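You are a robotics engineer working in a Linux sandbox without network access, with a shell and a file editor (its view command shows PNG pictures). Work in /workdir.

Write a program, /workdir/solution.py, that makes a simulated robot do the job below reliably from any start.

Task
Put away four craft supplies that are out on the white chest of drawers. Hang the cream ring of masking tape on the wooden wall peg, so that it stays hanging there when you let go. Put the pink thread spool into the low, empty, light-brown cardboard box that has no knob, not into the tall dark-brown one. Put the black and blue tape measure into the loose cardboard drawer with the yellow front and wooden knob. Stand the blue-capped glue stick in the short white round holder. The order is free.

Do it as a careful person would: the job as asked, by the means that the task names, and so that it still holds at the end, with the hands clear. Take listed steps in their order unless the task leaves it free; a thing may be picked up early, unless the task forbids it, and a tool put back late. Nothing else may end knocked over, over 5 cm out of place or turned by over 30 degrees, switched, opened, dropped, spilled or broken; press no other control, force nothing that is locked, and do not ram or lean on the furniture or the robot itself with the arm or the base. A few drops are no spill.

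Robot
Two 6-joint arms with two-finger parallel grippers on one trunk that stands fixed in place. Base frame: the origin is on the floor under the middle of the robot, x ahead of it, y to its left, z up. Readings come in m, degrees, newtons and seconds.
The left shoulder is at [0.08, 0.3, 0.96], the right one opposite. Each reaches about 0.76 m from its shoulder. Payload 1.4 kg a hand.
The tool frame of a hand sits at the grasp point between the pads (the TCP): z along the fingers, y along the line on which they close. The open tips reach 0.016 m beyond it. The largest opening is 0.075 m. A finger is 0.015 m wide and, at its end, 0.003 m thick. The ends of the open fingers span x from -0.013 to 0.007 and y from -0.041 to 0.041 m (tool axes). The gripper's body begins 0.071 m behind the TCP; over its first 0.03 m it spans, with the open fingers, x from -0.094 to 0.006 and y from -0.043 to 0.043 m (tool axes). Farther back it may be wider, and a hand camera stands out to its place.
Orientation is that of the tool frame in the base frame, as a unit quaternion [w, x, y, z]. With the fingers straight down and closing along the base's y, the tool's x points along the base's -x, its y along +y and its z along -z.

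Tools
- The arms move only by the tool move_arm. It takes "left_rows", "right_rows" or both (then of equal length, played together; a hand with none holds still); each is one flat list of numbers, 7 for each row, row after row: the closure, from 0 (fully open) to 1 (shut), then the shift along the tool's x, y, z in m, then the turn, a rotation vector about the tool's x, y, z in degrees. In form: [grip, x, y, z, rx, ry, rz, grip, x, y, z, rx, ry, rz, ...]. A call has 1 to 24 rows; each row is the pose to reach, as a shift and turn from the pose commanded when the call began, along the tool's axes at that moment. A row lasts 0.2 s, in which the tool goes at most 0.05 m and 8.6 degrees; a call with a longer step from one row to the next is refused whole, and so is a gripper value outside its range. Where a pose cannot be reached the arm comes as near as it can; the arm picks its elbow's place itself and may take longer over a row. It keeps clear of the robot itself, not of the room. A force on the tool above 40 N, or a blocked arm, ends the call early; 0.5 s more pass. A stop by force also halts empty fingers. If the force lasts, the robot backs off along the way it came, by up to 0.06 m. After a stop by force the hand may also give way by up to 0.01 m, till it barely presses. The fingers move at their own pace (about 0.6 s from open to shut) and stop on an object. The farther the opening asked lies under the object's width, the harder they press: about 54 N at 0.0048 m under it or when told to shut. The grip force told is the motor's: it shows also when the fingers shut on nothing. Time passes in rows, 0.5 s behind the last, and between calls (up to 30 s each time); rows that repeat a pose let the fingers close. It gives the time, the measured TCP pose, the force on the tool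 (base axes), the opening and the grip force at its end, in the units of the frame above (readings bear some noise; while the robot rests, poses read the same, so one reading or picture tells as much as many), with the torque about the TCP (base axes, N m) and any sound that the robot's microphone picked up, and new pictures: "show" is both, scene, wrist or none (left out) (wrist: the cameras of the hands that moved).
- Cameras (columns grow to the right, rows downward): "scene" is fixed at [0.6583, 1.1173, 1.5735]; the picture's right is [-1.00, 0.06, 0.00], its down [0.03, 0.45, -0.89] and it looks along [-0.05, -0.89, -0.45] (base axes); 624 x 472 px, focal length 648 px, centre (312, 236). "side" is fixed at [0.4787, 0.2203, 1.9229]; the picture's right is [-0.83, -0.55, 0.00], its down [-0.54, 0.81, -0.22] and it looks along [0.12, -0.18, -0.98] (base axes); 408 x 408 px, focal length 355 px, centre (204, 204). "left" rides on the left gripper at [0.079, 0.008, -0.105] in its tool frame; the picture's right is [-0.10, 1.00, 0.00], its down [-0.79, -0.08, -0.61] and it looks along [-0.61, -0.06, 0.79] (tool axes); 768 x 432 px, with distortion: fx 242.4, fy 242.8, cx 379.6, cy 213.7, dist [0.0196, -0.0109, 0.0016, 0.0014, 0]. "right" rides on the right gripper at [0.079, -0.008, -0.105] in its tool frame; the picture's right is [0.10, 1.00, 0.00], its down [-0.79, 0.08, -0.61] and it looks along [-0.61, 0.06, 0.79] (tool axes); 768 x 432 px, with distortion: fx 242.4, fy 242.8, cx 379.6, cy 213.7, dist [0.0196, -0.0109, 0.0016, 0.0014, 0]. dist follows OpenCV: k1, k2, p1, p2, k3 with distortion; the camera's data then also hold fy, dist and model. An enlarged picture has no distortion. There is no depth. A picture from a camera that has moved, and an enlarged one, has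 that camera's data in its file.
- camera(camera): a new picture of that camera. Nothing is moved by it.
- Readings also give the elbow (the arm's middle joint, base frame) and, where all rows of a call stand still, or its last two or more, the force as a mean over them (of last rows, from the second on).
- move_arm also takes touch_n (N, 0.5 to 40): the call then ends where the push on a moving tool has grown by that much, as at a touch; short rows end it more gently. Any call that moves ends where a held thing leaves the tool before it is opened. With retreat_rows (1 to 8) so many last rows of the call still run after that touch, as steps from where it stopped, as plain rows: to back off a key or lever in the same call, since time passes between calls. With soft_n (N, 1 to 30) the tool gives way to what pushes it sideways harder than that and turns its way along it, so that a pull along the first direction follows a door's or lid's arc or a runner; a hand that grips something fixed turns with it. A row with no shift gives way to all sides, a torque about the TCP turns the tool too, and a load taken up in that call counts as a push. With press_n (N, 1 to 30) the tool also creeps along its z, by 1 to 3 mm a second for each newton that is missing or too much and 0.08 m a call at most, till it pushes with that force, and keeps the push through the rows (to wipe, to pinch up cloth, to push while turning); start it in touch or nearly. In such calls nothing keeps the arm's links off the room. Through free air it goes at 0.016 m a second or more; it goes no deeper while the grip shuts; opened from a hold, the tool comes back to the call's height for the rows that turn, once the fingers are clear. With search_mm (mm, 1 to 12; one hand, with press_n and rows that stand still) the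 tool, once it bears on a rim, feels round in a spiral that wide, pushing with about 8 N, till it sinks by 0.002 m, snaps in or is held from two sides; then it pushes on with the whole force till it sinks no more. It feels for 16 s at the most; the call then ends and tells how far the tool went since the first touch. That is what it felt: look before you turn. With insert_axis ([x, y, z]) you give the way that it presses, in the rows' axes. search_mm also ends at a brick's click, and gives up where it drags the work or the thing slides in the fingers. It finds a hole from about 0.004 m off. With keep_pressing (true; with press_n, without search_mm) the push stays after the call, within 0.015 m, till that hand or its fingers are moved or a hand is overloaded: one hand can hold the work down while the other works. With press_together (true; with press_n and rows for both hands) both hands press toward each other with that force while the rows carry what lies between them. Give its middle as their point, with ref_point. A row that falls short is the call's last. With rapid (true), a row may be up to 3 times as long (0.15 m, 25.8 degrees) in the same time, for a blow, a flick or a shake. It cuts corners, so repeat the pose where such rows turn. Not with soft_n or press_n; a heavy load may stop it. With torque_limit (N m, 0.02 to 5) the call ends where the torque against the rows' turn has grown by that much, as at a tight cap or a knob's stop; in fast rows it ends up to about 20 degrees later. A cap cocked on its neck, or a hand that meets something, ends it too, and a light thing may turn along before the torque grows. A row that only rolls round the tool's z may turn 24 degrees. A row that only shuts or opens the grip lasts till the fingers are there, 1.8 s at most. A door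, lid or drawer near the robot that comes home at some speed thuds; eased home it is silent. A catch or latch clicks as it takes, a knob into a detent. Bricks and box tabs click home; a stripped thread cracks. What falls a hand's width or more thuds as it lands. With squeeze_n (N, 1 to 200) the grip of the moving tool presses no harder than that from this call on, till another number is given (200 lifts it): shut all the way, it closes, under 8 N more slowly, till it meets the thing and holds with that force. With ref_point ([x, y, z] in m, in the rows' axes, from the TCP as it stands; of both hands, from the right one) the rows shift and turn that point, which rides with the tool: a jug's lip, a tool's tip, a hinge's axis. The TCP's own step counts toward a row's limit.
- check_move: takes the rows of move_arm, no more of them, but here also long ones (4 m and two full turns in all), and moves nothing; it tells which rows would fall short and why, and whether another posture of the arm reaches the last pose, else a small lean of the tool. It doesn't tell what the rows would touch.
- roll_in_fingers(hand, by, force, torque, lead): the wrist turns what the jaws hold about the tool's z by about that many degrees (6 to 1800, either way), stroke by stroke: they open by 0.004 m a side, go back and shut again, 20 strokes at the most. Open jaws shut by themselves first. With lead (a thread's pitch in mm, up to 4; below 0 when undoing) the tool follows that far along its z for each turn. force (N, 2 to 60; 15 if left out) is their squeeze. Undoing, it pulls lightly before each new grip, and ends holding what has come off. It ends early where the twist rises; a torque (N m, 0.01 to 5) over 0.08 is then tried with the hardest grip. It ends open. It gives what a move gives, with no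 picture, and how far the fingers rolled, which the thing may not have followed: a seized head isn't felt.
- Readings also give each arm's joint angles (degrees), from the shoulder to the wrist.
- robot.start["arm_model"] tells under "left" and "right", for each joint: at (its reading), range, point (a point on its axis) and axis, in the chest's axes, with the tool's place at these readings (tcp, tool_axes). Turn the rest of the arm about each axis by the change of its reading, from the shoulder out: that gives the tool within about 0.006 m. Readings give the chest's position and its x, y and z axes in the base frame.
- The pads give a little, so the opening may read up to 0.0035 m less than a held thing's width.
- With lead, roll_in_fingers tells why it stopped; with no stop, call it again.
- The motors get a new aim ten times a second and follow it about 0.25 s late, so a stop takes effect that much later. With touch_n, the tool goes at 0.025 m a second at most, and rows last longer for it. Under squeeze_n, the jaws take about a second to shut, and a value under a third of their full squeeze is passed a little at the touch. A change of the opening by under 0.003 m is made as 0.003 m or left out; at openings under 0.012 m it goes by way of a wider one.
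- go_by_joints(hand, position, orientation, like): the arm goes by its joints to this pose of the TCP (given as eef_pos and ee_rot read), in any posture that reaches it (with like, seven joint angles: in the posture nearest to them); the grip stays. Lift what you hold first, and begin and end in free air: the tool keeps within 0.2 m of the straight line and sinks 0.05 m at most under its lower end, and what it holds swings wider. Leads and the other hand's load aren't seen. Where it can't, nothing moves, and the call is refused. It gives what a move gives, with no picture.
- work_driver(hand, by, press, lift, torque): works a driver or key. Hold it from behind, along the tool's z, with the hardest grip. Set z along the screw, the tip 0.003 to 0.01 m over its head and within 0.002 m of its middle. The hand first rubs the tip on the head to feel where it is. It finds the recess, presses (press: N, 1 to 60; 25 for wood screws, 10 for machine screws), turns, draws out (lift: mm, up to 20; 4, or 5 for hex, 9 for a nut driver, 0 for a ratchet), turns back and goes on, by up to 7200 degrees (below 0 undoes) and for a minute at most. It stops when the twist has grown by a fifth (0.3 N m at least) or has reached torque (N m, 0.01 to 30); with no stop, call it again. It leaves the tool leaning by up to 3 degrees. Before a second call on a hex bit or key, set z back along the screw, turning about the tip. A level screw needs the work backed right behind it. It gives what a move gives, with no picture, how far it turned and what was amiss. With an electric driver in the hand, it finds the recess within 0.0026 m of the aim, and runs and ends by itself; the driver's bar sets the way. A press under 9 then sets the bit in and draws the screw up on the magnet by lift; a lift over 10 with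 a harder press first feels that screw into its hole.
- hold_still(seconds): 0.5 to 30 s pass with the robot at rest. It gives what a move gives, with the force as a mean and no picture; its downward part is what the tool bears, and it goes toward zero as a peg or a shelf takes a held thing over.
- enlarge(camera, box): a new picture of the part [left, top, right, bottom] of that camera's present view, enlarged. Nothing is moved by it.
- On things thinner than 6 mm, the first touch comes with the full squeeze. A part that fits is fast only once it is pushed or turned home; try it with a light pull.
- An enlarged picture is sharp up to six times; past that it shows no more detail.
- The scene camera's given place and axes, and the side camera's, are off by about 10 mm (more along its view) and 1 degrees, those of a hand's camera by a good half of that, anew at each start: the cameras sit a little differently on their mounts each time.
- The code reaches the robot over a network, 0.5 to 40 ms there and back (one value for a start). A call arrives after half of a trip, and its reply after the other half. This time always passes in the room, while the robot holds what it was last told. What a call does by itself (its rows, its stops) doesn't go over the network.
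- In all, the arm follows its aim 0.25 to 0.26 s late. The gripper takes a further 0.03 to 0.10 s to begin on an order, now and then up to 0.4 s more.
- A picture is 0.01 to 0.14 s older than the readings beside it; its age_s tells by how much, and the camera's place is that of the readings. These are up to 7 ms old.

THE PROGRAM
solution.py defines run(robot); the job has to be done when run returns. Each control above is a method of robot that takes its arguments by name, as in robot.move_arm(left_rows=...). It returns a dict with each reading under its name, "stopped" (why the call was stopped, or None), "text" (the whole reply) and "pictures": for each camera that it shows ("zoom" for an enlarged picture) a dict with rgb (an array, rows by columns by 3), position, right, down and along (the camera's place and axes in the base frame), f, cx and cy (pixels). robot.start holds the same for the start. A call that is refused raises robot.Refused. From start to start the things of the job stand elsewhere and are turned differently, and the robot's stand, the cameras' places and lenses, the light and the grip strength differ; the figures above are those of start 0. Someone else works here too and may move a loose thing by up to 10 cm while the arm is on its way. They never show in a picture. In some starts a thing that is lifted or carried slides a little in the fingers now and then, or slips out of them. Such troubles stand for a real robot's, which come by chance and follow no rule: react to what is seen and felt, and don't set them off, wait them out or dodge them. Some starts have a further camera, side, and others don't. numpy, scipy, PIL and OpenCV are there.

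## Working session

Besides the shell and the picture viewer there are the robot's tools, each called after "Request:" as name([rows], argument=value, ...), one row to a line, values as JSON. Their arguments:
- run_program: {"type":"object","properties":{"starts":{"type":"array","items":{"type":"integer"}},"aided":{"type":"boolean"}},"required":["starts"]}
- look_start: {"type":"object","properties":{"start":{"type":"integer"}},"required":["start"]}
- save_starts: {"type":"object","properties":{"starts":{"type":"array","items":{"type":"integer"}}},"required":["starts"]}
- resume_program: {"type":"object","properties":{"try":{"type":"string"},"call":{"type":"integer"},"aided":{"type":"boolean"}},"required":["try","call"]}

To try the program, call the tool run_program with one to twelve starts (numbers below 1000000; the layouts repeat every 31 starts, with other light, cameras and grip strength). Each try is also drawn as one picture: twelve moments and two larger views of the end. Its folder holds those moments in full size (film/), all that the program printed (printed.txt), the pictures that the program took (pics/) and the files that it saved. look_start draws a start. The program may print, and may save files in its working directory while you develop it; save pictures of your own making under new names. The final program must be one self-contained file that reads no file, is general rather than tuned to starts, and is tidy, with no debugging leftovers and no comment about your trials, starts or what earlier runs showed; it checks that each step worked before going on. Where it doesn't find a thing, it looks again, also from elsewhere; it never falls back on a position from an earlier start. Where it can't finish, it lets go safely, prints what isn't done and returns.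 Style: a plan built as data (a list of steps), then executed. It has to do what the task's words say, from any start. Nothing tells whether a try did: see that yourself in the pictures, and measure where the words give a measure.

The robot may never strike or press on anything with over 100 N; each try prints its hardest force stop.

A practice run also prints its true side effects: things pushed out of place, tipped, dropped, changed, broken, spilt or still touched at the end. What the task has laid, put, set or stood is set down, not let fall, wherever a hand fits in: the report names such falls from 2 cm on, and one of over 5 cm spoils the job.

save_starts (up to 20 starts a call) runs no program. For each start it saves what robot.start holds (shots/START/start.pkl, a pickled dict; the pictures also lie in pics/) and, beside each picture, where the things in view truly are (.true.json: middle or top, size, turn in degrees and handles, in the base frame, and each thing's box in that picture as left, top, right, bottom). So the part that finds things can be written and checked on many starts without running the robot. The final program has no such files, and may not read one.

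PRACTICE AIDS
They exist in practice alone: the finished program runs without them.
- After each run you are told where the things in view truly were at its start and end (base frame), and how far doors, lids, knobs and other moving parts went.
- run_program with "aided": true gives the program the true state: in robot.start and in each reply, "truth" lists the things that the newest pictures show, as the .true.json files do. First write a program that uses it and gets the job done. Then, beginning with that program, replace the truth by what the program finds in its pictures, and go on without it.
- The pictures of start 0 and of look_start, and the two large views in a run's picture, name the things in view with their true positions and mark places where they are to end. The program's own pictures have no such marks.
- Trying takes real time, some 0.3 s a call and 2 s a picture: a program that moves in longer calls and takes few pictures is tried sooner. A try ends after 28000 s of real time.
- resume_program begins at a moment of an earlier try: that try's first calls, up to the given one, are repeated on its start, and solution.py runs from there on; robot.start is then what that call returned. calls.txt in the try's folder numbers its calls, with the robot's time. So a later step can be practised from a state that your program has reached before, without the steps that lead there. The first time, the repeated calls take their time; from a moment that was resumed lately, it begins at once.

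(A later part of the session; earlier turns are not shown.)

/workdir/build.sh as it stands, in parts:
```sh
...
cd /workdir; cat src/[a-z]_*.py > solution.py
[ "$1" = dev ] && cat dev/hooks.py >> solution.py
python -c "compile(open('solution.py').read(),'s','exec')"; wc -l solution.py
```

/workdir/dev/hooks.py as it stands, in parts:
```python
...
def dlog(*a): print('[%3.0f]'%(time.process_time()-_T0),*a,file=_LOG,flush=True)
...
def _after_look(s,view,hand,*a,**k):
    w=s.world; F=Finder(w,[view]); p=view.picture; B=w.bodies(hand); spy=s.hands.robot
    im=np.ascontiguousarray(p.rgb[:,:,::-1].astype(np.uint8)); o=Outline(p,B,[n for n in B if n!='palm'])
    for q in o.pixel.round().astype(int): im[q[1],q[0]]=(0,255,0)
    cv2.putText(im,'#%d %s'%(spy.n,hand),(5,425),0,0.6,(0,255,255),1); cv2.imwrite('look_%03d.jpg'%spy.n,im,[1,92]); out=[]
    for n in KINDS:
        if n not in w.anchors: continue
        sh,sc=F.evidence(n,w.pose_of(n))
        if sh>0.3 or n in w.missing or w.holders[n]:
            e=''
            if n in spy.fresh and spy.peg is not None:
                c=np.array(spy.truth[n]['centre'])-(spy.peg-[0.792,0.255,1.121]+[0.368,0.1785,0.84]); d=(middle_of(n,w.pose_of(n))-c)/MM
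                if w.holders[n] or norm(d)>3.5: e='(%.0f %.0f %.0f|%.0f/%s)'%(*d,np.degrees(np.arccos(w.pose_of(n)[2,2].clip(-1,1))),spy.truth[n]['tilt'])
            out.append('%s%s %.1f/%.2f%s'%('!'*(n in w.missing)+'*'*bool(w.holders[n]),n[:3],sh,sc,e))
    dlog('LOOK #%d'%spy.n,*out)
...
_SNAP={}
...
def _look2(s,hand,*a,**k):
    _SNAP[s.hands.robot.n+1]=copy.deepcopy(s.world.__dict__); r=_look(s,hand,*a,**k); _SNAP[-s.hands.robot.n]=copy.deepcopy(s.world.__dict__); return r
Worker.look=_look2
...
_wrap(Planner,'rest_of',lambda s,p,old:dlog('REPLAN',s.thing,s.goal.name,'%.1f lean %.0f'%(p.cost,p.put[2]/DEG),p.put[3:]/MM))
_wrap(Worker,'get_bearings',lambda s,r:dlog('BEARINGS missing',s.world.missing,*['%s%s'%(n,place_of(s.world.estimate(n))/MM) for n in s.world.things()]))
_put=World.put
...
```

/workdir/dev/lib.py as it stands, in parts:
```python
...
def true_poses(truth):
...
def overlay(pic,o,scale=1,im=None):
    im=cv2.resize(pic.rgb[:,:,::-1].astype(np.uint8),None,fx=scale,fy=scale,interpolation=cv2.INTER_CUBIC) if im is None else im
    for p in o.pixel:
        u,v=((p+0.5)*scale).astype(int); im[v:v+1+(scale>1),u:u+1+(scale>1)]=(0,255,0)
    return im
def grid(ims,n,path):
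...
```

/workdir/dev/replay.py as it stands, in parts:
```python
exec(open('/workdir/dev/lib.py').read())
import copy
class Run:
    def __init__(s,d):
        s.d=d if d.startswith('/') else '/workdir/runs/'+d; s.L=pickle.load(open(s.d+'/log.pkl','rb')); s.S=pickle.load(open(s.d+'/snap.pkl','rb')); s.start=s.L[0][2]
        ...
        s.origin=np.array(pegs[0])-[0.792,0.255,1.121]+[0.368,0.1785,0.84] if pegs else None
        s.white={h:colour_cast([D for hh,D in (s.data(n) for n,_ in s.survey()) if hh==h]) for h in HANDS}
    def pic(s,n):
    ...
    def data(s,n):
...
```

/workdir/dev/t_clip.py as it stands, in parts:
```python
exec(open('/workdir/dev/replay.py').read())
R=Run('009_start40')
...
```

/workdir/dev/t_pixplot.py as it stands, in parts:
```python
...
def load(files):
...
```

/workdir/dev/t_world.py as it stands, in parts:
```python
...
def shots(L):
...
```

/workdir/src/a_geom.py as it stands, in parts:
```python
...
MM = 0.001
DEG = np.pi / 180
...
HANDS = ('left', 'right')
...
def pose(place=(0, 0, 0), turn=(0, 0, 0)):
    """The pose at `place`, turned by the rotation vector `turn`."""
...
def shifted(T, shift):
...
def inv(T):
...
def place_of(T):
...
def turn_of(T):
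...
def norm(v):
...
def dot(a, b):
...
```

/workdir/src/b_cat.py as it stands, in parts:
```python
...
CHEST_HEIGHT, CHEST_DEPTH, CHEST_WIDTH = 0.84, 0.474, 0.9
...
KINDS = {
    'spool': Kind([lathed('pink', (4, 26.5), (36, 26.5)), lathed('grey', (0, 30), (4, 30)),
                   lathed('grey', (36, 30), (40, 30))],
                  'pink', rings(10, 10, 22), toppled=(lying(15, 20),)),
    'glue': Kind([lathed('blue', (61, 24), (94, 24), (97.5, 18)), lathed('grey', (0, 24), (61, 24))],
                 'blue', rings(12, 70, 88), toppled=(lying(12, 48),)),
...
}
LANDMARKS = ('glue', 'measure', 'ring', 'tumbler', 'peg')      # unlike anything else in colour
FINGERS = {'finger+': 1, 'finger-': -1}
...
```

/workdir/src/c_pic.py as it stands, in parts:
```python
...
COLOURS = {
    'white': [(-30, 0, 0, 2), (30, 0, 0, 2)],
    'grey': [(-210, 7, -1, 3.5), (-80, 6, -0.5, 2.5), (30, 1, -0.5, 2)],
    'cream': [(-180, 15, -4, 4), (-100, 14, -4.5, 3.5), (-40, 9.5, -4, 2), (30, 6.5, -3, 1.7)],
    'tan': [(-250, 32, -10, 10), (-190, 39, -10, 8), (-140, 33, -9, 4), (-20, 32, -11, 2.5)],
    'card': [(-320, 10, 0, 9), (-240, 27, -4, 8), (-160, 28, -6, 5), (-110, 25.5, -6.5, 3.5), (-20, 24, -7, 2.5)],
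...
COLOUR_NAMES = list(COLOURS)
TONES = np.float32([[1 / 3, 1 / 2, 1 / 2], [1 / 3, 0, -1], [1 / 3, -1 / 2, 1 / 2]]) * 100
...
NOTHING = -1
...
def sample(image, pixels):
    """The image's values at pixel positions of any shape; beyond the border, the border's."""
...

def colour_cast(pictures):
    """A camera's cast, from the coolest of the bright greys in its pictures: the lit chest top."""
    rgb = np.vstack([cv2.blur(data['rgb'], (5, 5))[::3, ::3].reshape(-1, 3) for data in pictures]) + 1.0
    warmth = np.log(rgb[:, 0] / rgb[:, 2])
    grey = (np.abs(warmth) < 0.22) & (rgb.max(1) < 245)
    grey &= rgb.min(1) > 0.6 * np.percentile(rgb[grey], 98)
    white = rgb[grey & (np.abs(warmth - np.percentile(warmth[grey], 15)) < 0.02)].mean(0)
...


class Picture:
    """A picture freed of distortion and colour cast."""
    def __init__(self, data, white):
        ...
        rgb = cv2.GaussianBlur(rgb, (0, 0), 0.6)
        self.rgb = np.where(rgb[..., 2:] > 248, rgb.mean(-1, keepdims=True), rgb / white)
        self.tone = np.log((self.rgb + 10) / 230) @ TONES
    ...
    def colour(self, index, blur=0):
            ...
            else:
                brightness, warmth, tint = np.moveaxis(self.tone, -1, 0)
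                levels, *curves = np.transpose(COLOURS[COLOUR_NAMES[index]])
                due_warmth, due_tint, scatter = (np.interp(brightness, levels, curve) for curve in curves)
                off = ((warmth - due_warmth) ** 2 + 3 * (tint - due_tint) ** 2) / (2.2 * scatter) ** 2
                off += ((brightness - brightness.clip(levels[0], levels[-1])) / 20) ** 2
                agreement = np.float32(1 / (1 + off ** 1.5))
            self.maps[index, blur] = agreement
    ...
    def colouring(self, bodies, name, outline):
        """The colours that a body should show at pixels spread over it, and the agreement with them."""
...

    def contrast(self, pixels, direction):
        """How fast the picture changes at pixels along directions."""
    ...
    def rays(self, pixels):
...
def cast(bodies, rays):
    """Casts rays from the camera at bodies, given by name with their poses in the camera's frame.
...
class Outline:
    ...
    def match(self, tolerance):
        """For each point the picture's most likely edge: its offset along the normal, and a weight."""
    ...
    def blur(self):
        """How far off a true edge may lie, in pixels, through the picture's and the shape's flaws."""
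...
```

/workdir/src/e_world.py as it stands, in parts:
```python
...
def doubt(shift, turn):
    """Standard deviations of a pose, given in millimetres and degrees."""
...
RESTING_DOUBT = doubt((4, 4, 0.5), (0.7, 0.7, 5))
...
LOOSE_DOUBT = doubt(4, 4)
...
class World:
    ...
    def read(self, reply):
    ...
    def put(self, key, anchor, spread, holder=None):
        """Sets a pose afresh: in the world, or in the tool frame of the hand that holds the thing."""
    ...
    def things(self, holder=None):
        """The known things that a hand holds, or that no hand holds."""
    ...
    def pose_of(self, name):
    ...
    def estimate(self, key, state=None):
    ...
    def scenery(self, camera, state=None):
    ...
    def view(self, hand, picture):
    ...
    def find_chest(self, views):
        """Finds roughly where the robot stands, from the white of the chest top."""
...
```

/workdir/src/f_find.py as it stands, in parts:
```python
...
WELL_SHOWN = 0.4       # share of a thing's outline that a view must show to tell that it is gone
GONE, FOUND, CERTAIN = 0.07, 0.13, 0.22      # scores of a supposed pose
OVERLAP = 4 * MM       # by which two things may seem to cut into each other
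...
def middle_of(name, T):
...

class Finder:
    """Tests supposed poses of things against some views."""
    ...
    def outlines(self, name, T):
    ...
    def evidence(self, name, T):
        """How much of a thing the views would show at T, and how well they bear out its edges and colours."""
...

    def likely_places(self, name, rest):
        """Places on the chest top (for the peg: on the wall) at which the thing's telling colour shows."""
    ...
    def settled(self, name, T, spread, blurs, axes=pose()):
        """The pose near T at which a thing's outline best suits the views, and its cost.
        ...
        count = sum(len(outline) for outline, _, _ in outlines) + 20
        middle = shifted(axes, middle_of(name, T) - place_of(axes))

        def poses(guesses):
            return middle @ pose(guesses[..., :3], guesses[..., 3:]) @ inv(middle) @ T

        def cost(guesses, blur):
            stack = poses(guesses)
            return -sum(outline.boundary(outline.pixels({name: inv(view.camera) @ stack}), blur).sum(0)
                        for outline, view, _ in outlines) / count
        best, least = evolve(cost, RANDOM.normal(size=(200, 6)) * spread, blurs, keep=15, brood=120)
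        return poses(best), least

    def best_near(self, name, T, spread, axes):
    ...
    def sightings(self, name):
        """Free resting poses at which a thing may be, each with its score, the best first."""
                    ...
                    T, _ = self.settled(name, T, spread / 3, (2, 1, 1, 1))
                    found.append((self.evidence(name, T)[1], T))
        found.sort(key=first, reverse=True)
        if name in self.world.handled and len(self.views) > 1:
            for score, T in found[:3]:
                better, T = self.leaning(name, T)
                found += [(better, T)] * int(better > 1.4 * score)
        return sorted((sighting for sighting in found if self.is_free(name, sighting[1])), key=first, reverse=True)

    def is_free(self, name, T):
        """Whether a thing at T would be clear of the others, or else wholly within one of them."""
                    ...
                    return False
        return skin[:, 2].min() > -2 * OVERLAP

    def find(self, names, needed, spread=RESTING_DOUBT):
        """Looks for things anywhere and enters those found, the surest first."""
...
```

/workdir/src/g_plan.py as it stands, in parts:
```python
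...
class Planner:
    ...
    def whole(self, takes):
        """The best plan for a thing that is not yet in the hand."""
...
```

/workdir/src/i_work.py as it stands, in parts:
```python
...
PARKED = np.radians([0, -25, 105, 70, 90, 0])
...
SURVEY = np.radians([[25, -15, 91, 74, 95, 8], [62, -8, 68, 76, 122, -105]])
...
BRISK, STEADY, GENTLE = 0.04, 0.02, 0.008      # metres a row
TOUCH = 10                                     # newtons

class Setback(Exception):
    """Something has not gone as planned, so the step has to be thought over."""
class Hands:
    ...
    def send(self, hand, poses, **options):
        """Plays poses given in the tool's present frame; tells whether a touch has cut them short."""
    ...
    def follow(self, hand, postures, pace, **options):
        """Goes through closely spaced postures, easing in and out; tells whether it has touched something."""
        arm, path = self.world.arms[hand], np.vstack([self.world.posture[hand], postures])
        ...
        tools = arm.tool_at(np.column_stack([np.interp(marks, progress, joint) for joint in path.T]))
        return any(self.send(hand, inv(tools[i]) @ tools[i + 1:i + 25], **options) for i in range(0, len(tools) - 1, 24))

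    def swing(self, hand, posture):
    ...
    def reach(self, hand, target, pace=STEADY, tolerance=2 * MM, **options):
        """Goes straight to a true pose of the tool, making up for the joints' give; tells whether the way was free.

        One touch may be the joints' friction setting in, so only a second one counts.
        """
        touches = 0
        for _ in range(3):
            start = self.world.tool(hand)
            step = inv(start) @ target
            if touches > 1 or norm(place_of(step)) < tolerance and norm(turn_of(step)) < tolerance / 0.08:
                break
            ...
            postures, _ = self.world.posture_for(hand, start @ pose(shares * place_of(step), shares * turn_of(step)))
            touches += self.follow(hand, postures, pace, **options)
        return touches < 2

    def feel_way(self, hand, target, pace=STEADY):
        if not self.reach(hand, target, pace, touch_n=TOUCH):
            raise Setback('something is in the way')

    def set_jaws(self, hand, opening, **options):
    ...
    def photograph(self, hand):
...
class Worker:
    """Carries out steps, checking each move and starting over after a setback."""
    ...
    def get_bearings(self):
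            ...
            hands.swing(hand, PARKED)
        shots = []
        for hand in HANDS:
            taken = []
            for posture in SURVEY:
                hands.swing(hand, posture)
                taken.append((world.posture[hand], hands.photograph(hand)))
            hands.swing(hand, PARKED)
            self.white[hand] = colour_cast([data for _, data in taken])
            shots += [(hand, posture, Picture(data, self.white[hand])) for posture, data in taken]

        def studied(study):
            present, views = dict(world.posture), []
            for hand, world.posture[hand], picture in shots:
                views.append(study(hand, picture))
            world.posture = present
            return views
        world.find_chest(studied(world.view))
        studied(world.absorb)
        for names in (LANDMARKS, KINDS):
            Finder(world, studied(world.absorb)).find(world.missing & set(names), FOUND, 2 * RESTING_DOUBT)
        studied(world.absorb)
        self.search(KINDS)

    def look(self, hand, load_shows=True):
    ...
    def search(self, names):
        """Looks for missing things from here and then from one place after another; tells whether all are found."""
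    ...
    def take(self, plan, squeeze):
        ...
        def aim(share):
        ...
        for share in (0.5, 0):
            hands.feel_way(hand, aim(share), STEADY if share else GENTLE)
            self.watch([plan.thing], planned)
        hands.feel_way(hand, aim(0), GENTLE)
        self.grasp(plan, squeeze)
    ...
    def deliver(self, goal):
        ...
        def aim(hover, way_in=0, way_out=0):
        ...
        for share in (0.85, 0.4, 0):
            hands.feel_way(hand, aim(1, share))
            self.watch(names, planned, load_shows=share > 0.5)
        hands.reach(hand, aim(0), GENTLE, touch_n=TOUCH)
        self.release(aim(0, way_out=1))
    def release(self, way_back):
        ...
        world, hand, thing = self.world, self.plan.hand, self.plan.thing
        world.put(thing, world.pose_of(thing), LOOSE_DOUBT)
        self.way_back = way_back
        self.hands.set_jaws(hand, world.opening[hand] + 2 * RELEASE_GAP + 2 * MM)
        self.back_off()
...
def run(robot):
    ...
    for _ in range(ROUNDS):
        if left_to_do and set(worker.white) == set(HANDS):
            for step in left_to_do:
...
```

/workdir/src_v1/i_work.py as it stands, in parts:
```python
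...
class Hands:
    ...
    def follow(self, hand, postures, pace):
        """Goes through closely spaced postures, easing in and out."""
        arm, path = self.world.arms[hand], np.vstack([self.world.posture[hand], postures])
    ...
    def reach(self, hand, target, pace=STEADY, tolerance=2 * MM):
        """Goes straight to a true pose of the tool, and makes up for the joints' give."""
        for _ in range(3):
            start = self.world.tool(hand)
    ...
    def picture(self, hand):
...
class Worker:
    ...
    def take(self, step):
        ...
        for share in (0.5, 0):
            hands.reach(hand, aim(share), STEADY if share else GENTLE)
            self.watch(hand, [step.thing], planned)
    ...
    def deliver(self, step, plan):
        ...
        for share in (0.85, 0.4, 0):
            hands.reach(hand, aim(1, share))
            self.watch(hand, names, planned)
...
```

View /workdir/view/a.jpg

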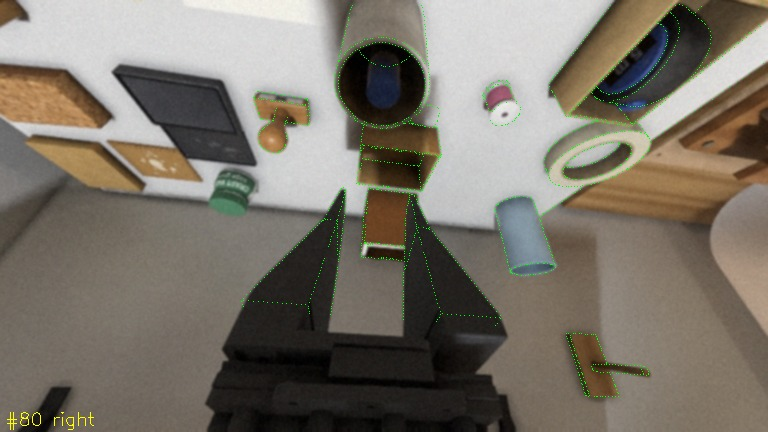

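```bash
cd /workdir && python - <<'EOF'
def sub(p,*pairs):
    s=open(p).read()
    for a,b in pairs:
        assert s.count(a)==1,(p,a,s.count(a)); s=s.replace(a,b)
    open(p,'w').write(s)
open('/workdir/dev/sub.py','w').write('''def sub(p,*pairs):
    p='/workdir/'+p; s=open(p).read()
    for a,b in pairs:
        assert s.count(a)==1,(p,a,s.count(a)); s=s.replace(a,b)
    open(p,'w').write(s)
''')
sub('src/c_pic.py',
('''def colour_cast(pictures):
    """A camera's cast, from the coolest of the bright greys in its pictures: the lit chest top."""
    rgb = np.vstack([cv2.blur(data['rgb'], (5, 5))[::3, ::3].reshape(-1, 3) for data in pictures]) + 1.0
    warmth = np.log(rgb[:, 0] / rgb[:, 2])
    grey = (np.abs(warmth) < 0.22) & (rgb.max(1) < 245)
''','''def burnt_out(rgb):
    """The pixels that may be overexposed.  The level at which that sets in differs between pictures."""
    return rgb[..., 2] > max(0.975 * np.percentile(rgb[..., 2], 99.5), 215)


def misfit(index, tone):
    """How far the warmth and tint of tones lie from a colour's curve, and the scatter that is usual there."""
    levels, *curves = np.transpose(COLOURS[COLOUR_NAMES[index]])
    warmth, tint, scatter = (np.interp(tone[..., 0], levels, curve) for curve in curves)
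    return tone[..., 1] - warmth, tone[..., 2] - tint, scatter


def rough_white(pictures):
    """A camera's colour cast, from the coolest of the bright greys in its pictures: the lit chest top."""
    blurred = [cv2.blur(data['rgb'], (5, 5))[::3, ::3] + 1.0 for data in pictures]
    rgb = np.vstack([rgb[~burnt_out(rgb)] for rgb in blurred])
    warmth = np.log(rgb[:, 0] / rgb[:, 2])
    grey = np.abs(warmth) < 0.3
'''),
('''np.where(rgb[..., 2:] > 248, rgb''','''np.where(burnt_out(rgb)[..., None], rgb'''),
('''                brightness, warmth, tint = np.moveaxis(self.tone, -1, 0)
                levels, *curves = np.transpose(COLOURS[COLOUR_NAMES[index]])
                due_warmth, due_tint, scatter = (np.interp(brightness, levels, curve) for curve in curves)
                off = ((warmth - due_warmth) ** 2 + 3 * (tint - due_tint) ** 2) / (2.2 * scatter) ** 2
                off += ((brightness - brightness.clip(levels[0], levels[-1])) / 20) ** 2
''','''                brightness, curve = self.tone[..., 0], COLOURS[COLOUR_NAMES[index]]
                warmth, tint, scatter = misfit(index, self.tone)
                off = (warmth ** 2 + 3 * tint ** 2) / (2.2 * scatter) ** 2
                off += ((brightness - brightness.clip(curve[0][0], curve[-1][0])) / 20) ** 2
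'''),
('''    def contrast(self, pixels, direction):''','''    def leftover_cast(self, bodies):
        """For pixels on the things among the bodies: by how much their tone is off."""
        pixels = np.mgrid[:self.size[0]:3, :self.size[1]:3].reshape(2, -1).T
        _, colours, owners = cast(bodies, self.rays(pixels))
        colours[~np.isin(np.array([*bodies, ''])[owners], list(KINDS))] = NOTHING
        tone = sample(self.tone, pixels)
        return np.vstack([np.column_stack(misfit(index, tone[colours == index])[:2]) for index in range(len(COLOURS))])

    def contrast(self, pixels, direction):'''),
)
sub('src/b_cat.py',("('glue', 'measure', 'ring', 'tumbler', 'peg')      # unlike anything else in colour","('glue', 'ring', 'tumbler', 'peg')      # the things that nothing else resembles"))
sub('src/f_find.py',
('''                    found.append((self.evidence(name, T)[1], T))
''','''                    found.append((self.evidence(name, T)[1], T))
'''),
('''        return sorted((sighting for sighting in found if self.is_free(name, sighting[1])), key=first, reverse=True)
''','''        found = [(score * min(1, self.evidence(name, T)[0] / WELL_SHOWN), T) for score, T in found if self.is_free(name, T)]
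        return sorted(found, key=first, reverse=True)
'''),
('''        return skin[:, 2].min() > -2 * OVERLAP
''','''        return name == 'peg' or skin[:, 2].min() > -2 * OVERLAP and skin[:, 0].max() < CHEST_DEPTH + 2 * OVERLAP
'''),
('''    def likely_places(self''','''    def leftover_cast(self):
        """The factor on red, green and blue by which the known things' colours are still off."""
        off = np.vstack([view.picture.leftover_cast({**self.world.scenery(view.camera), **view.hand}) for view in self.views])
        return np.exp(np.median(off, 0) @ np.linalg.inv(TONES)[1:]) if len(off) > 50 else 1

    def likely_places(self'''),
)
sub('src/i_work.py',
('''TOUCH = 10                                     # newtons''','''TOUCH = 20                                     # newtons, well above the joints' friction'''),
('''        """Goes through closely spaced postures, easing in and out; tells whether it has touched something."""''','''        """Goes through closely spaced postures, easing in and out."""'''),
('''        return any(self.send(hand, inv(tools[i]) @ tools[i + 1:i + 25], **options) for i in range(0, len(tools) - 1, 24))
''','''        for i in range(0, len(tools) - 1, 24):
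            if self.send(hand, inv(tools[i]) @ tools[i + 1:i + 25], **options):
                break
'''),
('''        """Goes straight to a true pose of the tool, making up for the joints' give; tells whether the way was free.

        One touch may be the joints' friction setting in, so only a second one counts.
        """
        touches = 0
''','''        """Goes straight to a true pose of the tool, and makes up for the joints' give."""
'''),
('''if touches > 1 or norm''','''if norm'''),
('''            touches += self.follow(hand, postures, pace, **options)
        return touches < 2

    def feel_way(self, hand, target, pace=STEADY):
        if not self.reach(hand, target, pace, touch_n=TOUCH):
            raise Setback('something is in the way')
''','''            self.follow(hand, postures, pace, **options)
'''),
('''hands.feel_way(hand, aim(share)''','''hands.reach(hand, aim(share)'''),
('''hands.feel_way(hand, aim(0)''','''hands.reach(hand, aim(0)'''),
('''hands.feel_way(hand, aim(1, share))''','''hands.reach(hand, aim(1, share))'''),
('''        world.put(thing, world.pose_of(thing), LOOSE_DOUBT)
''','''        world.put(thing, world.pose_of(thing), LOOSE_DOUBT)
        world.stowed.add(thing)
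'''),
('''        shots = []
        for hand in HANDS:
            taken = []
            for posture in SURVEY:
                hands.swing(hand, posture)
                taken.append((world.posture[hand], hands.photograph(hand)))
            hands.swing(hand, PARKED)
            self.white[hand] = colour_cast([data for _, data in taken])
            shots += [(hand, posture, Picture(data, self.white[hand])) for posture, data in taken]

        def studied(study):
            present, views = dict(world.posture), []
            for hand, world.posture[hand], picture in shots:
                views.append(study(hand, picture))
            world.posture = present
            return views
        world.find_chest(studied(world.view))
        studied(world.absorb)
        for names in (LANDMARKS, KINDS):
            Finder(world, studied(world.absorb)).find(world.missing & set(names), FOUND, 2 * RESTING_DOUBT)
        studied(world.absorb)
        self.search(KINDS)
''','''        shots = {hand: [] for hand in HANDS}
        for hand in HANDS:
            for posture in SURVEY:
                hands.swing(hand, posture)
                shots[hand].append((world.posture[hand], hands.photograph(hand)))
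            hands.swing(hand, PARKED)
        self.survey(shots)
        self.search(KINDS)

    def survey(self, shots):
        """Works out the stand, the things and the cameras' colours from each hand's postures and pictures."""
        world = self.world
        self.white = {hand: rough_white([data for _, data in shots[hand]]) for hand in HANDS}

        def studied(study):
            present, views = dict(world.posture), []
            for hand in HANDS:
                own = [study(hand, Picture(data, self.white[hand])) for world.posture[hand], data in shots[hand]]
                self.white[hand] = np.float32(self.white[hand] * Finder(world, own).leftover_cast())
                views += own
            world.posture = present
            return views
        world.find_chest(studied(world.view))
        for names, needed in ((LANDMARKS, FOUND), (KINDS, CERTAIN), (KINDS, FOUND)):
            studied(world.absorb)
            Finder(world, studied(world.absorb)).find(world.missing & set(names), needed, 2 * RESTING_DOUBT)
        studied(world.absorb)
'''),
('''if left_to_do and set(worker.white) == set(HANDS):''','''if left_to_do and worker.white:'''),
)
sub('dev/hooks.py',("p.rgb[:,:,::-1].astype","p.rgb[:,:,::-1].clip(0,255).astype"),
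("dlog('BEARINGS missing',s.world.missing,","dlog('BEARINGS missing',s.world.missing,[100*v for v in s.white.values()],"),
("_SNAP[s.hands.robot.n+1]=copy","s.world.white=s.white; _SNAP[s.hands.robot.n+1]=copy"))
sub('dev/replay.py',("s.white={h:colour_cast([D for hh,D in (s.data(n) for n,_ in s.survey()) if hh==h]) for h in HANDS}","s.white=s.S[s.looks[0]].get('white') or {h:rough_white([D for hh,D in (s.data(n) for n,_ in s.survey()) if hh==h]) for h in HANDS}"))
sub('dev/lib.py',("pic.rgb[:,:,::-1].astype","pic.rgb[:,:,::-1].clip(0,255).astype"))
EOF
cat > dev/t_surv3.py <<'EOF'
# replays the survey of runs with the present code
import types
exec(open('/workdir/dev/replay.py').read())
for d in sys.argv[1:]:
    d='/workdir/runs/'+d; L=pickle.load(open(d+'/log.pkl','rb')); start=L[0][2]
    W=Worker(types.SimpleNamespace(start=start)); w=W.world; shots={h:[] for h in HANDS}; k=0; truth=list(start.get('truth') or [])
    for t,kw,o in L[1:]:
        if 'left_joint angles' in o: w.read(o)
        if t=='camera':
            h=kw['camera']; shots[h].append((w.posture[h],o['pictures'][h])); k+=1; truth+=o.get('truth') or []
            if k==4: break
    t0=time.process_time(); rough={h:rough_white([D for _,D in shots[h]]) for h in HANDS}; W.survey(shots); dt=time.process_time()-t0
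    V=[w.view(h,Picture(D,W.white[h])) for h in HANDS for w.posture[h],D in shots[h]]; F=Finder(w,V)
    TP=true_poses(truth); org=TP.pop('peg')-[0.792,0.255,1.121]+[0.368,0.1785,0.84] if 'peg' in TP else None
    out=[]
    for n in w.things():
        e=(place_of(w.estimate(n))-place_of(TP[n])+org)/MM if n in TP and org is not None else np.zeros(3)
        out.append('%s %.2f%s'%(n[:3],F.evidence(n,w.estimate(n))[1],'(%.0f %.0f)'%tuple(e[:2]) if norm(e)>4 else ''))
    print(d[14:],'%.0fs'%dt,'miss',w.missing or '',*['%.0f>%.0f'%(50*np.log(rough[h][0]/rough[h][2]),50*np.log(W.white[h][0]/W.white[h][2])) for h in HANDS],*out,'peg',(place_of(w.estimate('peg'))/MM).round() if 'peg' in w.anchors else '',flush=True)
EOF
export OMP_NUM_THREADS=1 OPENBLAS_NUM_THREADS=1; cat dev/par.sh; dev/par.sh dev/t_surv3.py s $(ls runs | grep -E '^00[89]')
```

```text
#!/bin/bash
# par.sh script outprefix runs... : splits the runs over two processes
export OMP_NUM_THREADS=1 OPENBLAS_NUM_THREADS=1; s=$1; o=$2; shift 2; a=(); b=(); i=0
for r in "$@"; do if ((i++%2)); then b+=($r); else a+=($r); fi; done
(ulimit -v 2000000; timeout 560 python $s view/${o}A.pkl "${a[@]}" > view/${o}A.txt 2>&1) & (ulimit -v 2000000; timeout 560 python $s view/${o}B.pkl "${b[@]}" > view/${o}B.txt 2>&1); wait; cat view/${o}A.txt view/${o}B.txt
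Traceback (most recent call last):
  File "/workdir/dev/t_surv3.py", line 5, in <module>
    d='/workdir/runs/'+d; L=pickle.load(open(d+'/log.pkl','rb')); start=L[0][2]
                                        ~~~~^^^^^^^^^^^^^^^^^^^
FileNotFoundError: [Errno 2] No such file or directory: '/workdir/runs/view/sA.pkl/log.pkl'
Traceback (most recent call last):
  File "/workdir/dev/t_surv3.py", line 5, in <module>
    d='/workdir/runs/'+d; L=pickle.load(open(d+'/log.pkl','rb')); start=L[0][2]
                                        ~~~~^^^^^^^^^^^^^^^^^^^
FileNotFoundError: [Errno 2] No such file or directory: '/workdir/runs/view/sB.pkl/log.pkl'
```

```bash
cd /workdir && sed -i 's/for d in sys.argv\[1:\]:/for d in sys.argv[2:]:/' dev/t_surv3.py && dev/par.sh dev/t_surv3.py s $(ls runs | grep -E '^00[89]')
```

```text
008_start2 19s miss  -1>-1 -2>-1 spo 0.19 glu 0.42 mea 0.22 rin 0.51 tum 0.43 hol 0.39 tal 0.39 dra 0.34 box 0.39 sta 0.31 peg 0.35 peg [473.  76. 274.]
008_start32 20s miss  -2>-2 -3>-2 spo 0.23 glu 0.45 mea 0.17 rin 0.49 tum 0.39 hol 0.38 tal 0.28 dra 0.38 box 0.41 sta 0.31 peg 0.37 peg [471.  76. 277.]
008_start39 22s miss  -4>-6 -6>-6 spo 0.20 glu 0.41 mea 0.20 rin 0.48 tum 0.34 hol 0.31 tal 0.22 dra 0.30 box 0.38 sta 0.28 peg 0.39 peg [477.  79. 272.]
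008_start5 20s miss  -3>-4 -6>-6 spo 0.20 glu 0.44 mea 0.21 rin 0.52 tum 0.41 hol 0.39 tal 0.34 dra 0.36 box 0.40 sta 0.32 peg 0.37 peg [472.  75. 275.]
009_start40 19s miss  -7>-10 -7>-11 spo 0.24 glu 0.43 mea 0.17 rin 0.43 tum 0.33 hol 0.31 tal 0.29 dra 0.34 box 0.36 sta 0.27 peg 0.37 peg [479.  81. 270.]
009_start62 18s miss  -5>-6 -7>-7 spo 0.29 glu 0.43 mea 0.20 rin 0.45 tum 0.40 hol 0.35 tal 0.36 dra 0.35 box 0.43 sta 0.30 peg 0.38 peg [481.  82. 271.]
009_start70 19s miss  -3>-4 -1>-0 spo 0.17 glu 0.42 mea 0.20 rin 0.49 tum 0.35 hol 0.30 tal 0.27 dra 0.30 box 0.37 sta 0.29 peg 0.38 peg [475.  77. 275.]
008_start31 20s miss {'box'} -6>-7 -7>-8 spo 0.19(5 -2) glu 0.33(4 2) mea 0.16 rin 0.41 tum 0.39 hol 0.30 tal 0.29 dra 0.28 sta 0.27 peg 0.34 peg [478.  81. 271.]
008_start34 21s miss {'spool'} -2>-2 -3>-4 glu 0.41 mea 0.18 rin 0.49 tum 0.45 hol 0.35 tal 0.31 dra 0.33 box 0.35 sta 0.29 peg 0.33 peg [478.  79. 272.]
008_start4 22s miss  -1>-3 -6>-7 spo 0.24 glu 0.39 mea 0.20 rin 0.48 tum 0.34 hol 0.36 tal 0.32 dra 0.35 box 0.39 sta 0.30 peg 0.33 peg [477.  79. 272.]
008_start53 21s miss  -2>-3 -2>-2 spo 0.22 glu 0.49 mea 0.20 rin 0.44 tum 0.38 hol 0.32 tal 0.27 dra 0.34 box 0.34 sta 0.28 peg 0.34 peg [483.  82. 269.]
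009_start41 19s miss  -3>-3 -2>-2 spo 0.19 glu 0.43 mea 0.21 rin 0.49 tum 0.39 hol 0.34 tal 0.34 dra 0.33 box 0.37 sta 0.30 peg 0.33 peg [476.  78. 273.]
009_start65 19s miss  -4>-4 -5>-5 spo 0.22 glu 0.46 mea 0.22 rin 0.52 tum 0.44 hol 0.41 tal 0.34 dra 0.36 box 0.39 sta 0.32 peg 0.29 peg [479.  78. 272.]
009_start84 19s miss  -5>-6 -5>-6 spo 0.32 glu 0.52 mea 0.22 rin 0.53 tum 0.44 hol 0.37 tal 0.33 dra 0.34 box 0.39 sta 0.31 peg 0.27 peg [477.  77. 272.]
```

```bash
cd /workdir && export OMP_NUM_THREADS=1 OPENBLAS_NUM_THREADS=1; cat dev/t_surv3.py > dev/t_surv4.py; cat >> dev/t_surv4.py <<'EOF'
    for n in w.missing:
        T=shifted(TP[n],-org); print(n,'true',place_of(T)/MM,F.evidence(n,T),[np.round(Finder(w,[v]).evidence(n,T),2) for v in V],'free',F.is_free(n,T))
        print(F.likely_places(n,pose())[:4]/MM); print([(round(s,2),(place_of(T)/MM).round()) for s,T in F.sightings(n)[:4]])
EOF
dev/par.sh dev/t_surv4.py s 008_start31 008_start34
```

```text
008_start31 19s miss {'box'} -6>-7 -7>-8 spo 0.19(5 -2) glu 0.33(4 2) mea 0.16 rin 0.41 tum 0.39 hol 0.30 tal 0.29 dra 0.28 sta 0.27 peg 0.34 peg [478.  81. 271.]
box true [ 252.  -348.5    0. ] (np.float64(0.9053254437869822), np.float64(0.294500438678245)) [array([0.6 , 0.16]), array([0.84, 0.38]), array([0.45, 0.21]), array([0.91, 0.33])] free True
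[[ 256. -340.    0.]
 [ 368. -836.    0.]
 [ 360. -788.    0.]
 [ 352. -732.    0.]]
[(np.float64(0.17), array([ 259., -352.,    0.])), (np.float64(0.1), array([ 239., -344.,    0.])), (np.float64(0.06), array([ 348., -791.,    0.])), (np.float64(0.06), array([ 347., -791.,    0.]))]
008_start34 20s miss {'spool'} -2>-2 -3>-4 glu 0.41 mea 0.18 rin 0.49 tum 0.44 hol 0.37 tal 0.31 dra 0.33 box 0.37 sta 0.29 peg 0.32 peg [479.  80. 272.]
spool true [ 295.  -239.5    0. ] (np.float64(0.5227272727272727), np.float64(0.16400298097568236)) [array([0.33, 0.06]), array([0.52, 0.18]), array([0.32, 0.03]), array([0.52, 0.24])] free True
[[ 288. -236.    0.]]
[(np.float64(0.14), array([ 301., -241.,   -0.]))]
```

```bash
cd /workdir && export OMP_NUM_THREADS=1 OPENBLAS_NUM_THREADS=1; cat dev/t_surv3.py > dev/t_surv4.py; cat >> dev/t_surv4.py <<'EOF'
    for n in ('box','spool','measure','drawer'):
        T0=shifted(TP[n],-org); sp=doubt((8,8,0),(0,0,10))
        def show(T): return '%.2f c%.3f %s y%.0f'%(F.evidence(n,T)[1],F.settled(n,T,sp*1e-6,(1,))[1],((place_of(T)-place_of(T0))[:2]/MM).round(),(turn_of(inv(T0)@T)[2]/DEG+90)%180-90)
        print(n,'true',show(T0),'| from true',show(F.settled(n,T0,sp/3,(2,1,1,1))[0]))
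        for i in range(3):
            T=F.sightings(n)[0][1]; T2=F.settled(n,T,sp/2,(2,1,1,1))[0]; print('   ',show(T),'|',show(T2))
EOF
dev/par.sh dev/t_surv4.py s 008_start31 008_start34 | cut -c1-150
```

```text
008_start31 19s miss {'box'} -6>-7 -7>-8 spo 0.19(5 -2) glu 0.33(4 2) mea 0.16 rin 0.41 tum 0.39 hol 0.30 tal 0.29 dra 0.28 sta 0.27 peg 0.34 peg [478
box true 0.29 c-0.155 [0. 0.] y0 | from true 0.23 c-0.172 [-1. -3.] y-1
    0.19 c-0.182 [ 6. -4.] y-1 | 0.20 c-0.183 [ 6. -3.] y0
    0.19 c-0.187 [ 7. -3.] y0 | 0.16 c-0.195 [ 7. -5.] y-2
    0.18 c-0.187 [ 7. -4.] y-1 | 0.18 c-0.184 [-3. -4.] y1
spool true 0.14 c-0.093 [0. 0.] y0 | from true 0.15 c-0.133 [ 6. -3.] y3
    0.18 c-0.152 [ 6. -3.] y89 | 0.14 c-0.153 [ 6. -3.] y78
    0.16 c-0.140 [ 7. -1.] y79 | 0.15 c-0.150 [ 7. -2.] y71
    0.17 c-0.143 [ 6. -3.] y-88 | 0.15 c-0.150 [ 7. -2.] y84
measure true 0.15 c-0.245 [0. 0.] y0 | from true 0.15 c-0.250 [2. 0.] y-1
    0.15 c-0.249 [2. 0.] y-2 | 0.15 c-0.254 [ 2. -0.] y-2
    0.15 c-0.253 [ 2. -0.] y-2 | 0.15 c-0.253 [ 2. -0.] y-2
    0.15 c-0.251 [2. 0.] y-1 | 0.15 c-0.249 [ 2. -0.] y-2
drawer true 0.25 c-0.270 [0. 0.] y0 | from true 0.27 c-0.272 [ 1. -0.] y-0
    0.26 c-0.272 [ 2. -0.] y-1 | 0.26 c-0.275 [ 1. -1.] y-1
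    0.26 c-0.273 [ 1. -0.] y-1 | 0.25 c-0.271 [ 1. -1.] y-1
    0.26 c-0.272 [ 1. -0.] y-1 | 0.26 c-0.270 [ 1. -0.] y-1
008_start34 19s miss {'spool'} -2>-2 -3>-4 glu 0.41 mea 0.18 rin 0.49 tum 0.44 hol 0.37 tal 0.31 dra 0.33 box 0.37 sta 0.29 peg 0.32 peg [479.  80. 27
box true 0.35 c-0.132 [0. 0.] y0 | from true 0.21 c-0.167 [-3. -4.] y8
    0.22 c-0.173 [-1. -3.] y10 | 0.20 c-0.186 [-4. -5.] y3
    0.21 c-0.183 [-5. -4.] y3 | 0.20 c-0.178 [-3. -5.] y2
    0.23 c-0.178 [-4. -4.] y2 | 0.17 c-0.182 [-5. -5.] y5
spool true 0.16 c-0.123 [0. 0.] y0 | from true 0.14 c-0.161 [ 6. -1.] y-4
    0.15 c-0.188 [ 6. -1.] y-58 | 0.13 c-0.190 [ 6. -1.] y-49
    0.15 c-0.177 [ 6. -1.] y-65 | 0.13 c-0.188 [ 7. -1.] y-58
    0.18 c-0.204 [ 5. -1.] y-61 | 0.12 c-0.183 [ 7. -1.] y-60
measure true 0.19 c-0.253 [0. 0.] y0 | from true 0.18 c-0.252 [ 0. -0.] y0
    0.18 c-0.252 [-0.  1.] y1 | 0.19 c-0.256 [0. 0.] y1
    0.19 c-0.250 [0. 1.] y2 | 0.19 c-0.256 [0. 0.] y0
    0.19 c-0.255 [-0.  0.] y1 | 0.19 c-0.256 [0. 0.] y1
drawer true 0.32 c-0.272 [0. 0.] y0 | from true 0.35 c-0.274 [-0.  1.] y1
    0.34 c-0.277 [-0.  0.] y1 | 0.34 c-0.276 [-0.  0.] y1
    0.34 c-0.274 [-0.  0.] y1 | 0.34 c-0.276 [-0.  1.] y1
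    0.34 c-0.277 [0. 0.] y1 | 0.33 c-0.272 [-0.  0.] y0
```

```bash
cd /workdir && export OMP_NUM_THREADS=1 OPENBLAS_NUM_THREADS=1; python - <<'EOF'
exec(open('/workdir/dev/sub.py').read())
sub('src/f_find.py',
('''class Finder:''','''def nudged(name, T, changes, axes=pose()):
    """A thing's poses after shifts along `axes` and turns about them, through its middle."""
    middle = shifted(axes, middle_of(name, T) - place_of(axes))
    return middle @ pose(changes[..., :3], changes[..., 3:]) @ inv(middle) @ T


class Finder:'''),
('''        middle = shifted(axes, middle_of(name, T) - place_of(axes))

        def poses(guesses):
            return middle @ pose(guesses[..., :3], guesses[..., 3:]) @ inv(middle) @ T

        def cost(guesses, blur):
            stack = poses(guesses)
''','''
        def cost(guesses, blur):
            stack = nudged(name, T, guesses, axes)
'''),
('''        return poses(best), least
''','''        return nudged(name, T, best, axes), least

    def polished(self, name, T, spread):
        """The pose near T at which a thing's outline lies best on the edges in the views."""
        for tolerance in (3, 2.5, 2, 1.5):
            stack, equations = nudged(name, T, np.diag(spread) / 1000), [np.eye(6, 7) * 3]
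            for outline, view, _ in self.outlines(name, T):
                pixels = outline.pixels({name: inv(view.camera) @ stack})
                slopes = dot(pixels - outline.pixel[:, None], outline.normal[:, None]) * 1000
                offset, weight = outline.match(tolerance)
                equations.append(np.column_stack([slopes, offset]) * np.sqrt(weight)[:, None])
            equations = np.vstack(equations)
            T = nudged(name, T, spread * np.linalg.lstsq(equations[:, :6], equations[:, 6], rcond=None)[0])
        return T
'''),
('''        found.sort(key=first, reverse=True)
''','''        found.sort(key=first, reverse=True)
        for _, T in found[:4]:
            T = self.polished(name, T, spread)
            found.append((self.evidence(name, T)[1], T))
'''))
EOF
cat dev/t_surv3.py > dev/t_surv4.py; cat >> dev/t_surv4.py <<'EOF'
    for VV in (V,V[1:2],V[3:]):
        out=[]
        for n in w.things():
            T0=w.estimate(n); S=Finder(w,VV).sightings(n); e=[norm(place_of(T)-place_of(T0)) for s,T in S]
            out.append('%s %.2f/%.2f'%(n[:3],max([s for (s,T),d in zip(S,e) if d<0.012],default=0),max([s for (s,T),d in zip(S,e) if d>0.025],default=0)))
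        print('    ',*out,flush=True)
EOF
dev/par.sh dev/t_surv4.py s 008_start31 008_start34 009_start40 009_start70 009_start84 008_start2 | cut -c1-190
```

```text
008_start31 20s miss  -6>-8 -7>-8 spo 0.22(4 -2) glu 0.43 mea 0.17 rin 0.41 tum 0.38 hol 0.32 tal 0.32 dra 0.32 box 0.35 sta 0.29 peg 0.34 peg [480.  81. 272.]
     spo 0.20/0.00 glu 0.42/0.00 mea 0.17/0.03 rin 0.42/0.00 tum 0.38/0.02 hol 0.31/0.00 tal 0.32/0.02 dra 0.33/0.06 box 0.34/0.07 sta 0.30/0.11 peg 0.33/0.00
     spo 0.31/0.00 glu 0.44/0.00 mea 0.39/0.07 rin 0.54/0.02 tum 0.17/0.02 hol 0.37/0.08 tal 0.39/0.04 dra 0.34/0.07 box 0.40/0.22 sta 0.37/0.22 peg 0.00/0.00
     spo 0.13/0.00 glu 0.33/0.07 mea 0.15/0.04 rin 0.45/0.05 tum 0.44/0.00 hol 0.29/0.00 tal 0.18/0.03 dra 0.30/0.05 box 0.37/0.06 sta 0.27/0.06 peg 0.33/0.00
009_start40 23s miss  -7>-10 -7>-11 spo 0.24 glu 0.42 mea 0.16 rin 0.42 tum 0.31 hol 0.32 tal 0.29 dra 0.33 box 0.36 sta 0.25 peg 0.37 peg [479.  81. 270.]
     spo 0.24/0.00 glu 0.42/0.00 mea 0.16/0.02 rin 0.41/0.02 tum 0.30/0.00 hol 0.32/0.00 tal 0.28/0.00 dra 0.35/0.07 box 0.34/0.06 sta 0.26/0.10 peg 0.37/0.00
     spo 0.28/0.00 glu 0.38/0.00 mea 0.20/0.07 rin 0.50/0.04 tum 0.19/0.00 hol 0.30/0.11 tal 0.21/0.02 dra 0.34/0.14 box 0.29/0.17 sta 0.00/0.13 peg 0.00/0.00
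     spo 0.16/0.00 glu 0.36/0.11 mea 0.15/0.00 rin 0.46/0.05 tum 0.39/0.00 hol 0.34/0.00 tal 0.03/0.02 dra 0.38/0.00 box 0.36/0.00 sta 0.21/0.15 peg 0.00/0.00
009_start84 22s miss  -5>-6 -5>-6 spo 0.35 glu 0.52 mea 0.23 rin 0.52 tum 0.44 hol 0.37 tal 0.34 dra 0.33 box 0.40 sta 0.31 peg 0.29 peg [478.  78. 271.]
     spo 0.33/0.00 glu 0.50/0.00 mea 0.22/0.11 rin 0.52/0.02 tum 0.43/0.00 hol 0.36/0.00 tal 0.32/0.00 dra 0.36/0.00 box 0.38/0.08 sta 0.31/0.14 peg 0.28/0.00
     spo 0.31/0.00 glu 0.45/0.00 mea 0.24/0.13 rin 0.56/0.03 tum 0.28/0.00 hol 0.36/0.09 tal 0.29/0.06 dra 0.38/0.09 box 0.38/0.19 sta 0.34/0.17 peg 0.00/0.00
     spo 0.14/0.00 glu 0.49/0.04 mea 0.20/0.03 rin 0.52/0.02 tum 0.46/0.00 hol 0.39/0.09 tal 0.33/0.00 dra 0.45/0.07 box 0.38/0.07 sta 0.31/0.13 peg 0.40/0.00
008_start34 20s miss  -2>-2 -3>-4 spo 0.21 glu 0.42 mea 0.28(323 3) rin 0.47 tum 0.45 hol 0.36 tal 0.31 dra 0.33 box 0.38 sta 0.29 peg 0.33 peg [480.  80. 272.]
     spo 0.19/0.00 glu 0.42/0.00 mea 0.00/0.19 rin 0.47/0.02 tum 0.00/0.00 hol 0.35/0.03 tal 0.30/0.00 dra 0.35/0.00 box 0.35/0.08 sta 0.29/0.13 peg 0.32/0.00
     spo 0.29/0.00 glu 0.39/0.02 mea 0.00/0.16 rin 0.53/0.03 tum 0.29/0.07 hol 0.33/0.11 tal 0.28/0.02 dra 0.31/0.11 box 0.36/0.14 sta 0.30/0.15 peg 0.00/0.00
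     spo 0.23/0.00 glu 0.40/0.10 mea 0.00/0.14 rin 0.46/0.05 tum 0.00/0.03 hol 0.37/0.12 tal 0.25/0.08 dra 0.37/0.08 box 0.38/0.08 sta 0.28/0.10 peg 0.32/0.00
009_start70 22s miss  -3>-4 -1>-0 spo 0.18 glu 0.41 mea 0.21 rin 0.47 tum 0.35 hol 0.30 tal 0.27 dra 0.29 box 0.37 sta 0.28 peg 0.39 peg [476.  78. 275.]
     spo 0.20/0.00 glu 0.42/0.00 mea 0.22/0.02 rin 0.48/0.02 tum 0.33/0.00 hol 0.30/0.00 tal 0.27/0.00 dra 0.30/0.07 box 0.34/0.06 sta 0.28/0.12 peg 0.37/0.00
     spo 0.06/0.00 glu 0.42/0.00 mea 0.30/0.04 rin 0.54/0.02 tum 0.27/0.00 hol 0.32/0.09 tal 0.29/0.03 dra 0.29/0.11 box 0.34/0.13 sta 0.31/0.18 peg 0.00/0.00
     spo 0.02/0.00 glu 0.34/0.09 mea 0.15/0.04 rin 0.39/0.05 tum 0.37/0.05 hol 0.36/0.00 tal 0.20/0.00 dra 0.32/0.00 box 0.37/0.07 sta 0.27/0.08 peg 0.38/0.00
008_start2 21s miss  -1>-1 -2>-1 spo 0.19 glu 0.42 mea 0.22 rin 0.51 tum 0.44 hol 0.39 tal 0.38 dra 0.34 box 0.39 sta 0.31 peg 0.35 peg [473.  76. 275.]
     spo 0.19/0.00 glu 0.43/0.00 mea 0.22/0.11 rin 0.52/0.03 tum 0.43/0.00 hol 0.38/0.00 tal 0.38/0.05 dra 0.36/0.00 box 0.37/0.08 sta 0.31/0.14 peg 0.34/0.00
     spo 0.19/0.00 glu 0.40/0.00 mea 0.29/0.15 rin 0.55/0.03 tum 0.33/0.00 hol 0.41/0.09 tal 0.32/0.07 dra 0.30/0.08 box 0.34/0.20 sta 0.39/0.18 peg 0.00/0.00
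     spo 0.09/0.00 glu 0.30/0.06 mea 0.18/0.06 rin 0.50/0.05 tum 0.46/0.00 hol 0.44/0.00 tal 0.17/0.05 dra 0.38/0.13 box 0.39/0.11 sta 0.28/0.12 peg 0.34/0.00
```

```bash
cd /workdir && export OMP_NUM_THREADS=1 OPENBLAS_NUM_THREADS=1; cat dev/t_surv3.py > dev/t_surv4.py; cat >> dev/t_surv4.py <<'EOF'
    ims=[]
    for T in (w.estimate('measure'),shifted(TP['measure'],-org)):
        for o,view,B in F.outlines('measure',T):
            p=view.picture; c=p.colouring(B,'measure',o.pixel); print(len(o),o.whole['measure'],'edges %.2f'%o.match(1.5)[1].mean(),[(COLOUR_NAMES[int(i)],int((c[:,0]==i).sum()),round(float(c[c[:,0]==i,1].mean()),2)) for i in np.unique(c[:,0])])
            cx,cy=o.pixel.mean(0).astype(int); im=overlay(p,o,4); x0=max(0,cx*4-160); y0=max(0,cy*4-160); ims.append(im[y0:y0+320,x0:x0+320])
    grid(ims,4,'/workdir/view/a.png')
EOF
python dev/t_surv4.py x 008_start31 >/dev/null 2>&1 & sleep 0; wait; sed -i 's/^for d in sys.argv\[2:\]:/for d in sys.argv[2:]:/' dev/t_surv4.py; python dev/t_surv4.py x 008_start34 | cut -c1-190
```

```text
008_start34 21s miss  -2>-2 -3>-4 spo 0.21 glu 0.42 mea 0.28(323 3) rin 0.47 tum 0.45 hol 0.36 tal 0.31 dra 0.33 box 0.38 sta 0.29 peg 0.33 peg [480.  80. 272.]
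24 67 edges 0.26 [('black', 233, 0.73)]
14 98 edges 0.55 [('black', 195, 0.86)]
120 146 edges 0.32 [('blue', 52, 0.52), ('black', 146, 0.92)]
77 93 edges 0.23 [('blue', 29, 0.41), ('black', 178, 0.82)]
92 137 edges 0.34 [('blue', 104, 0.52), ('black', 94, 0.48)]
70 79 edges 0.28 [('blue', 45, 0.42), ('black', 102, 0.49)]
```

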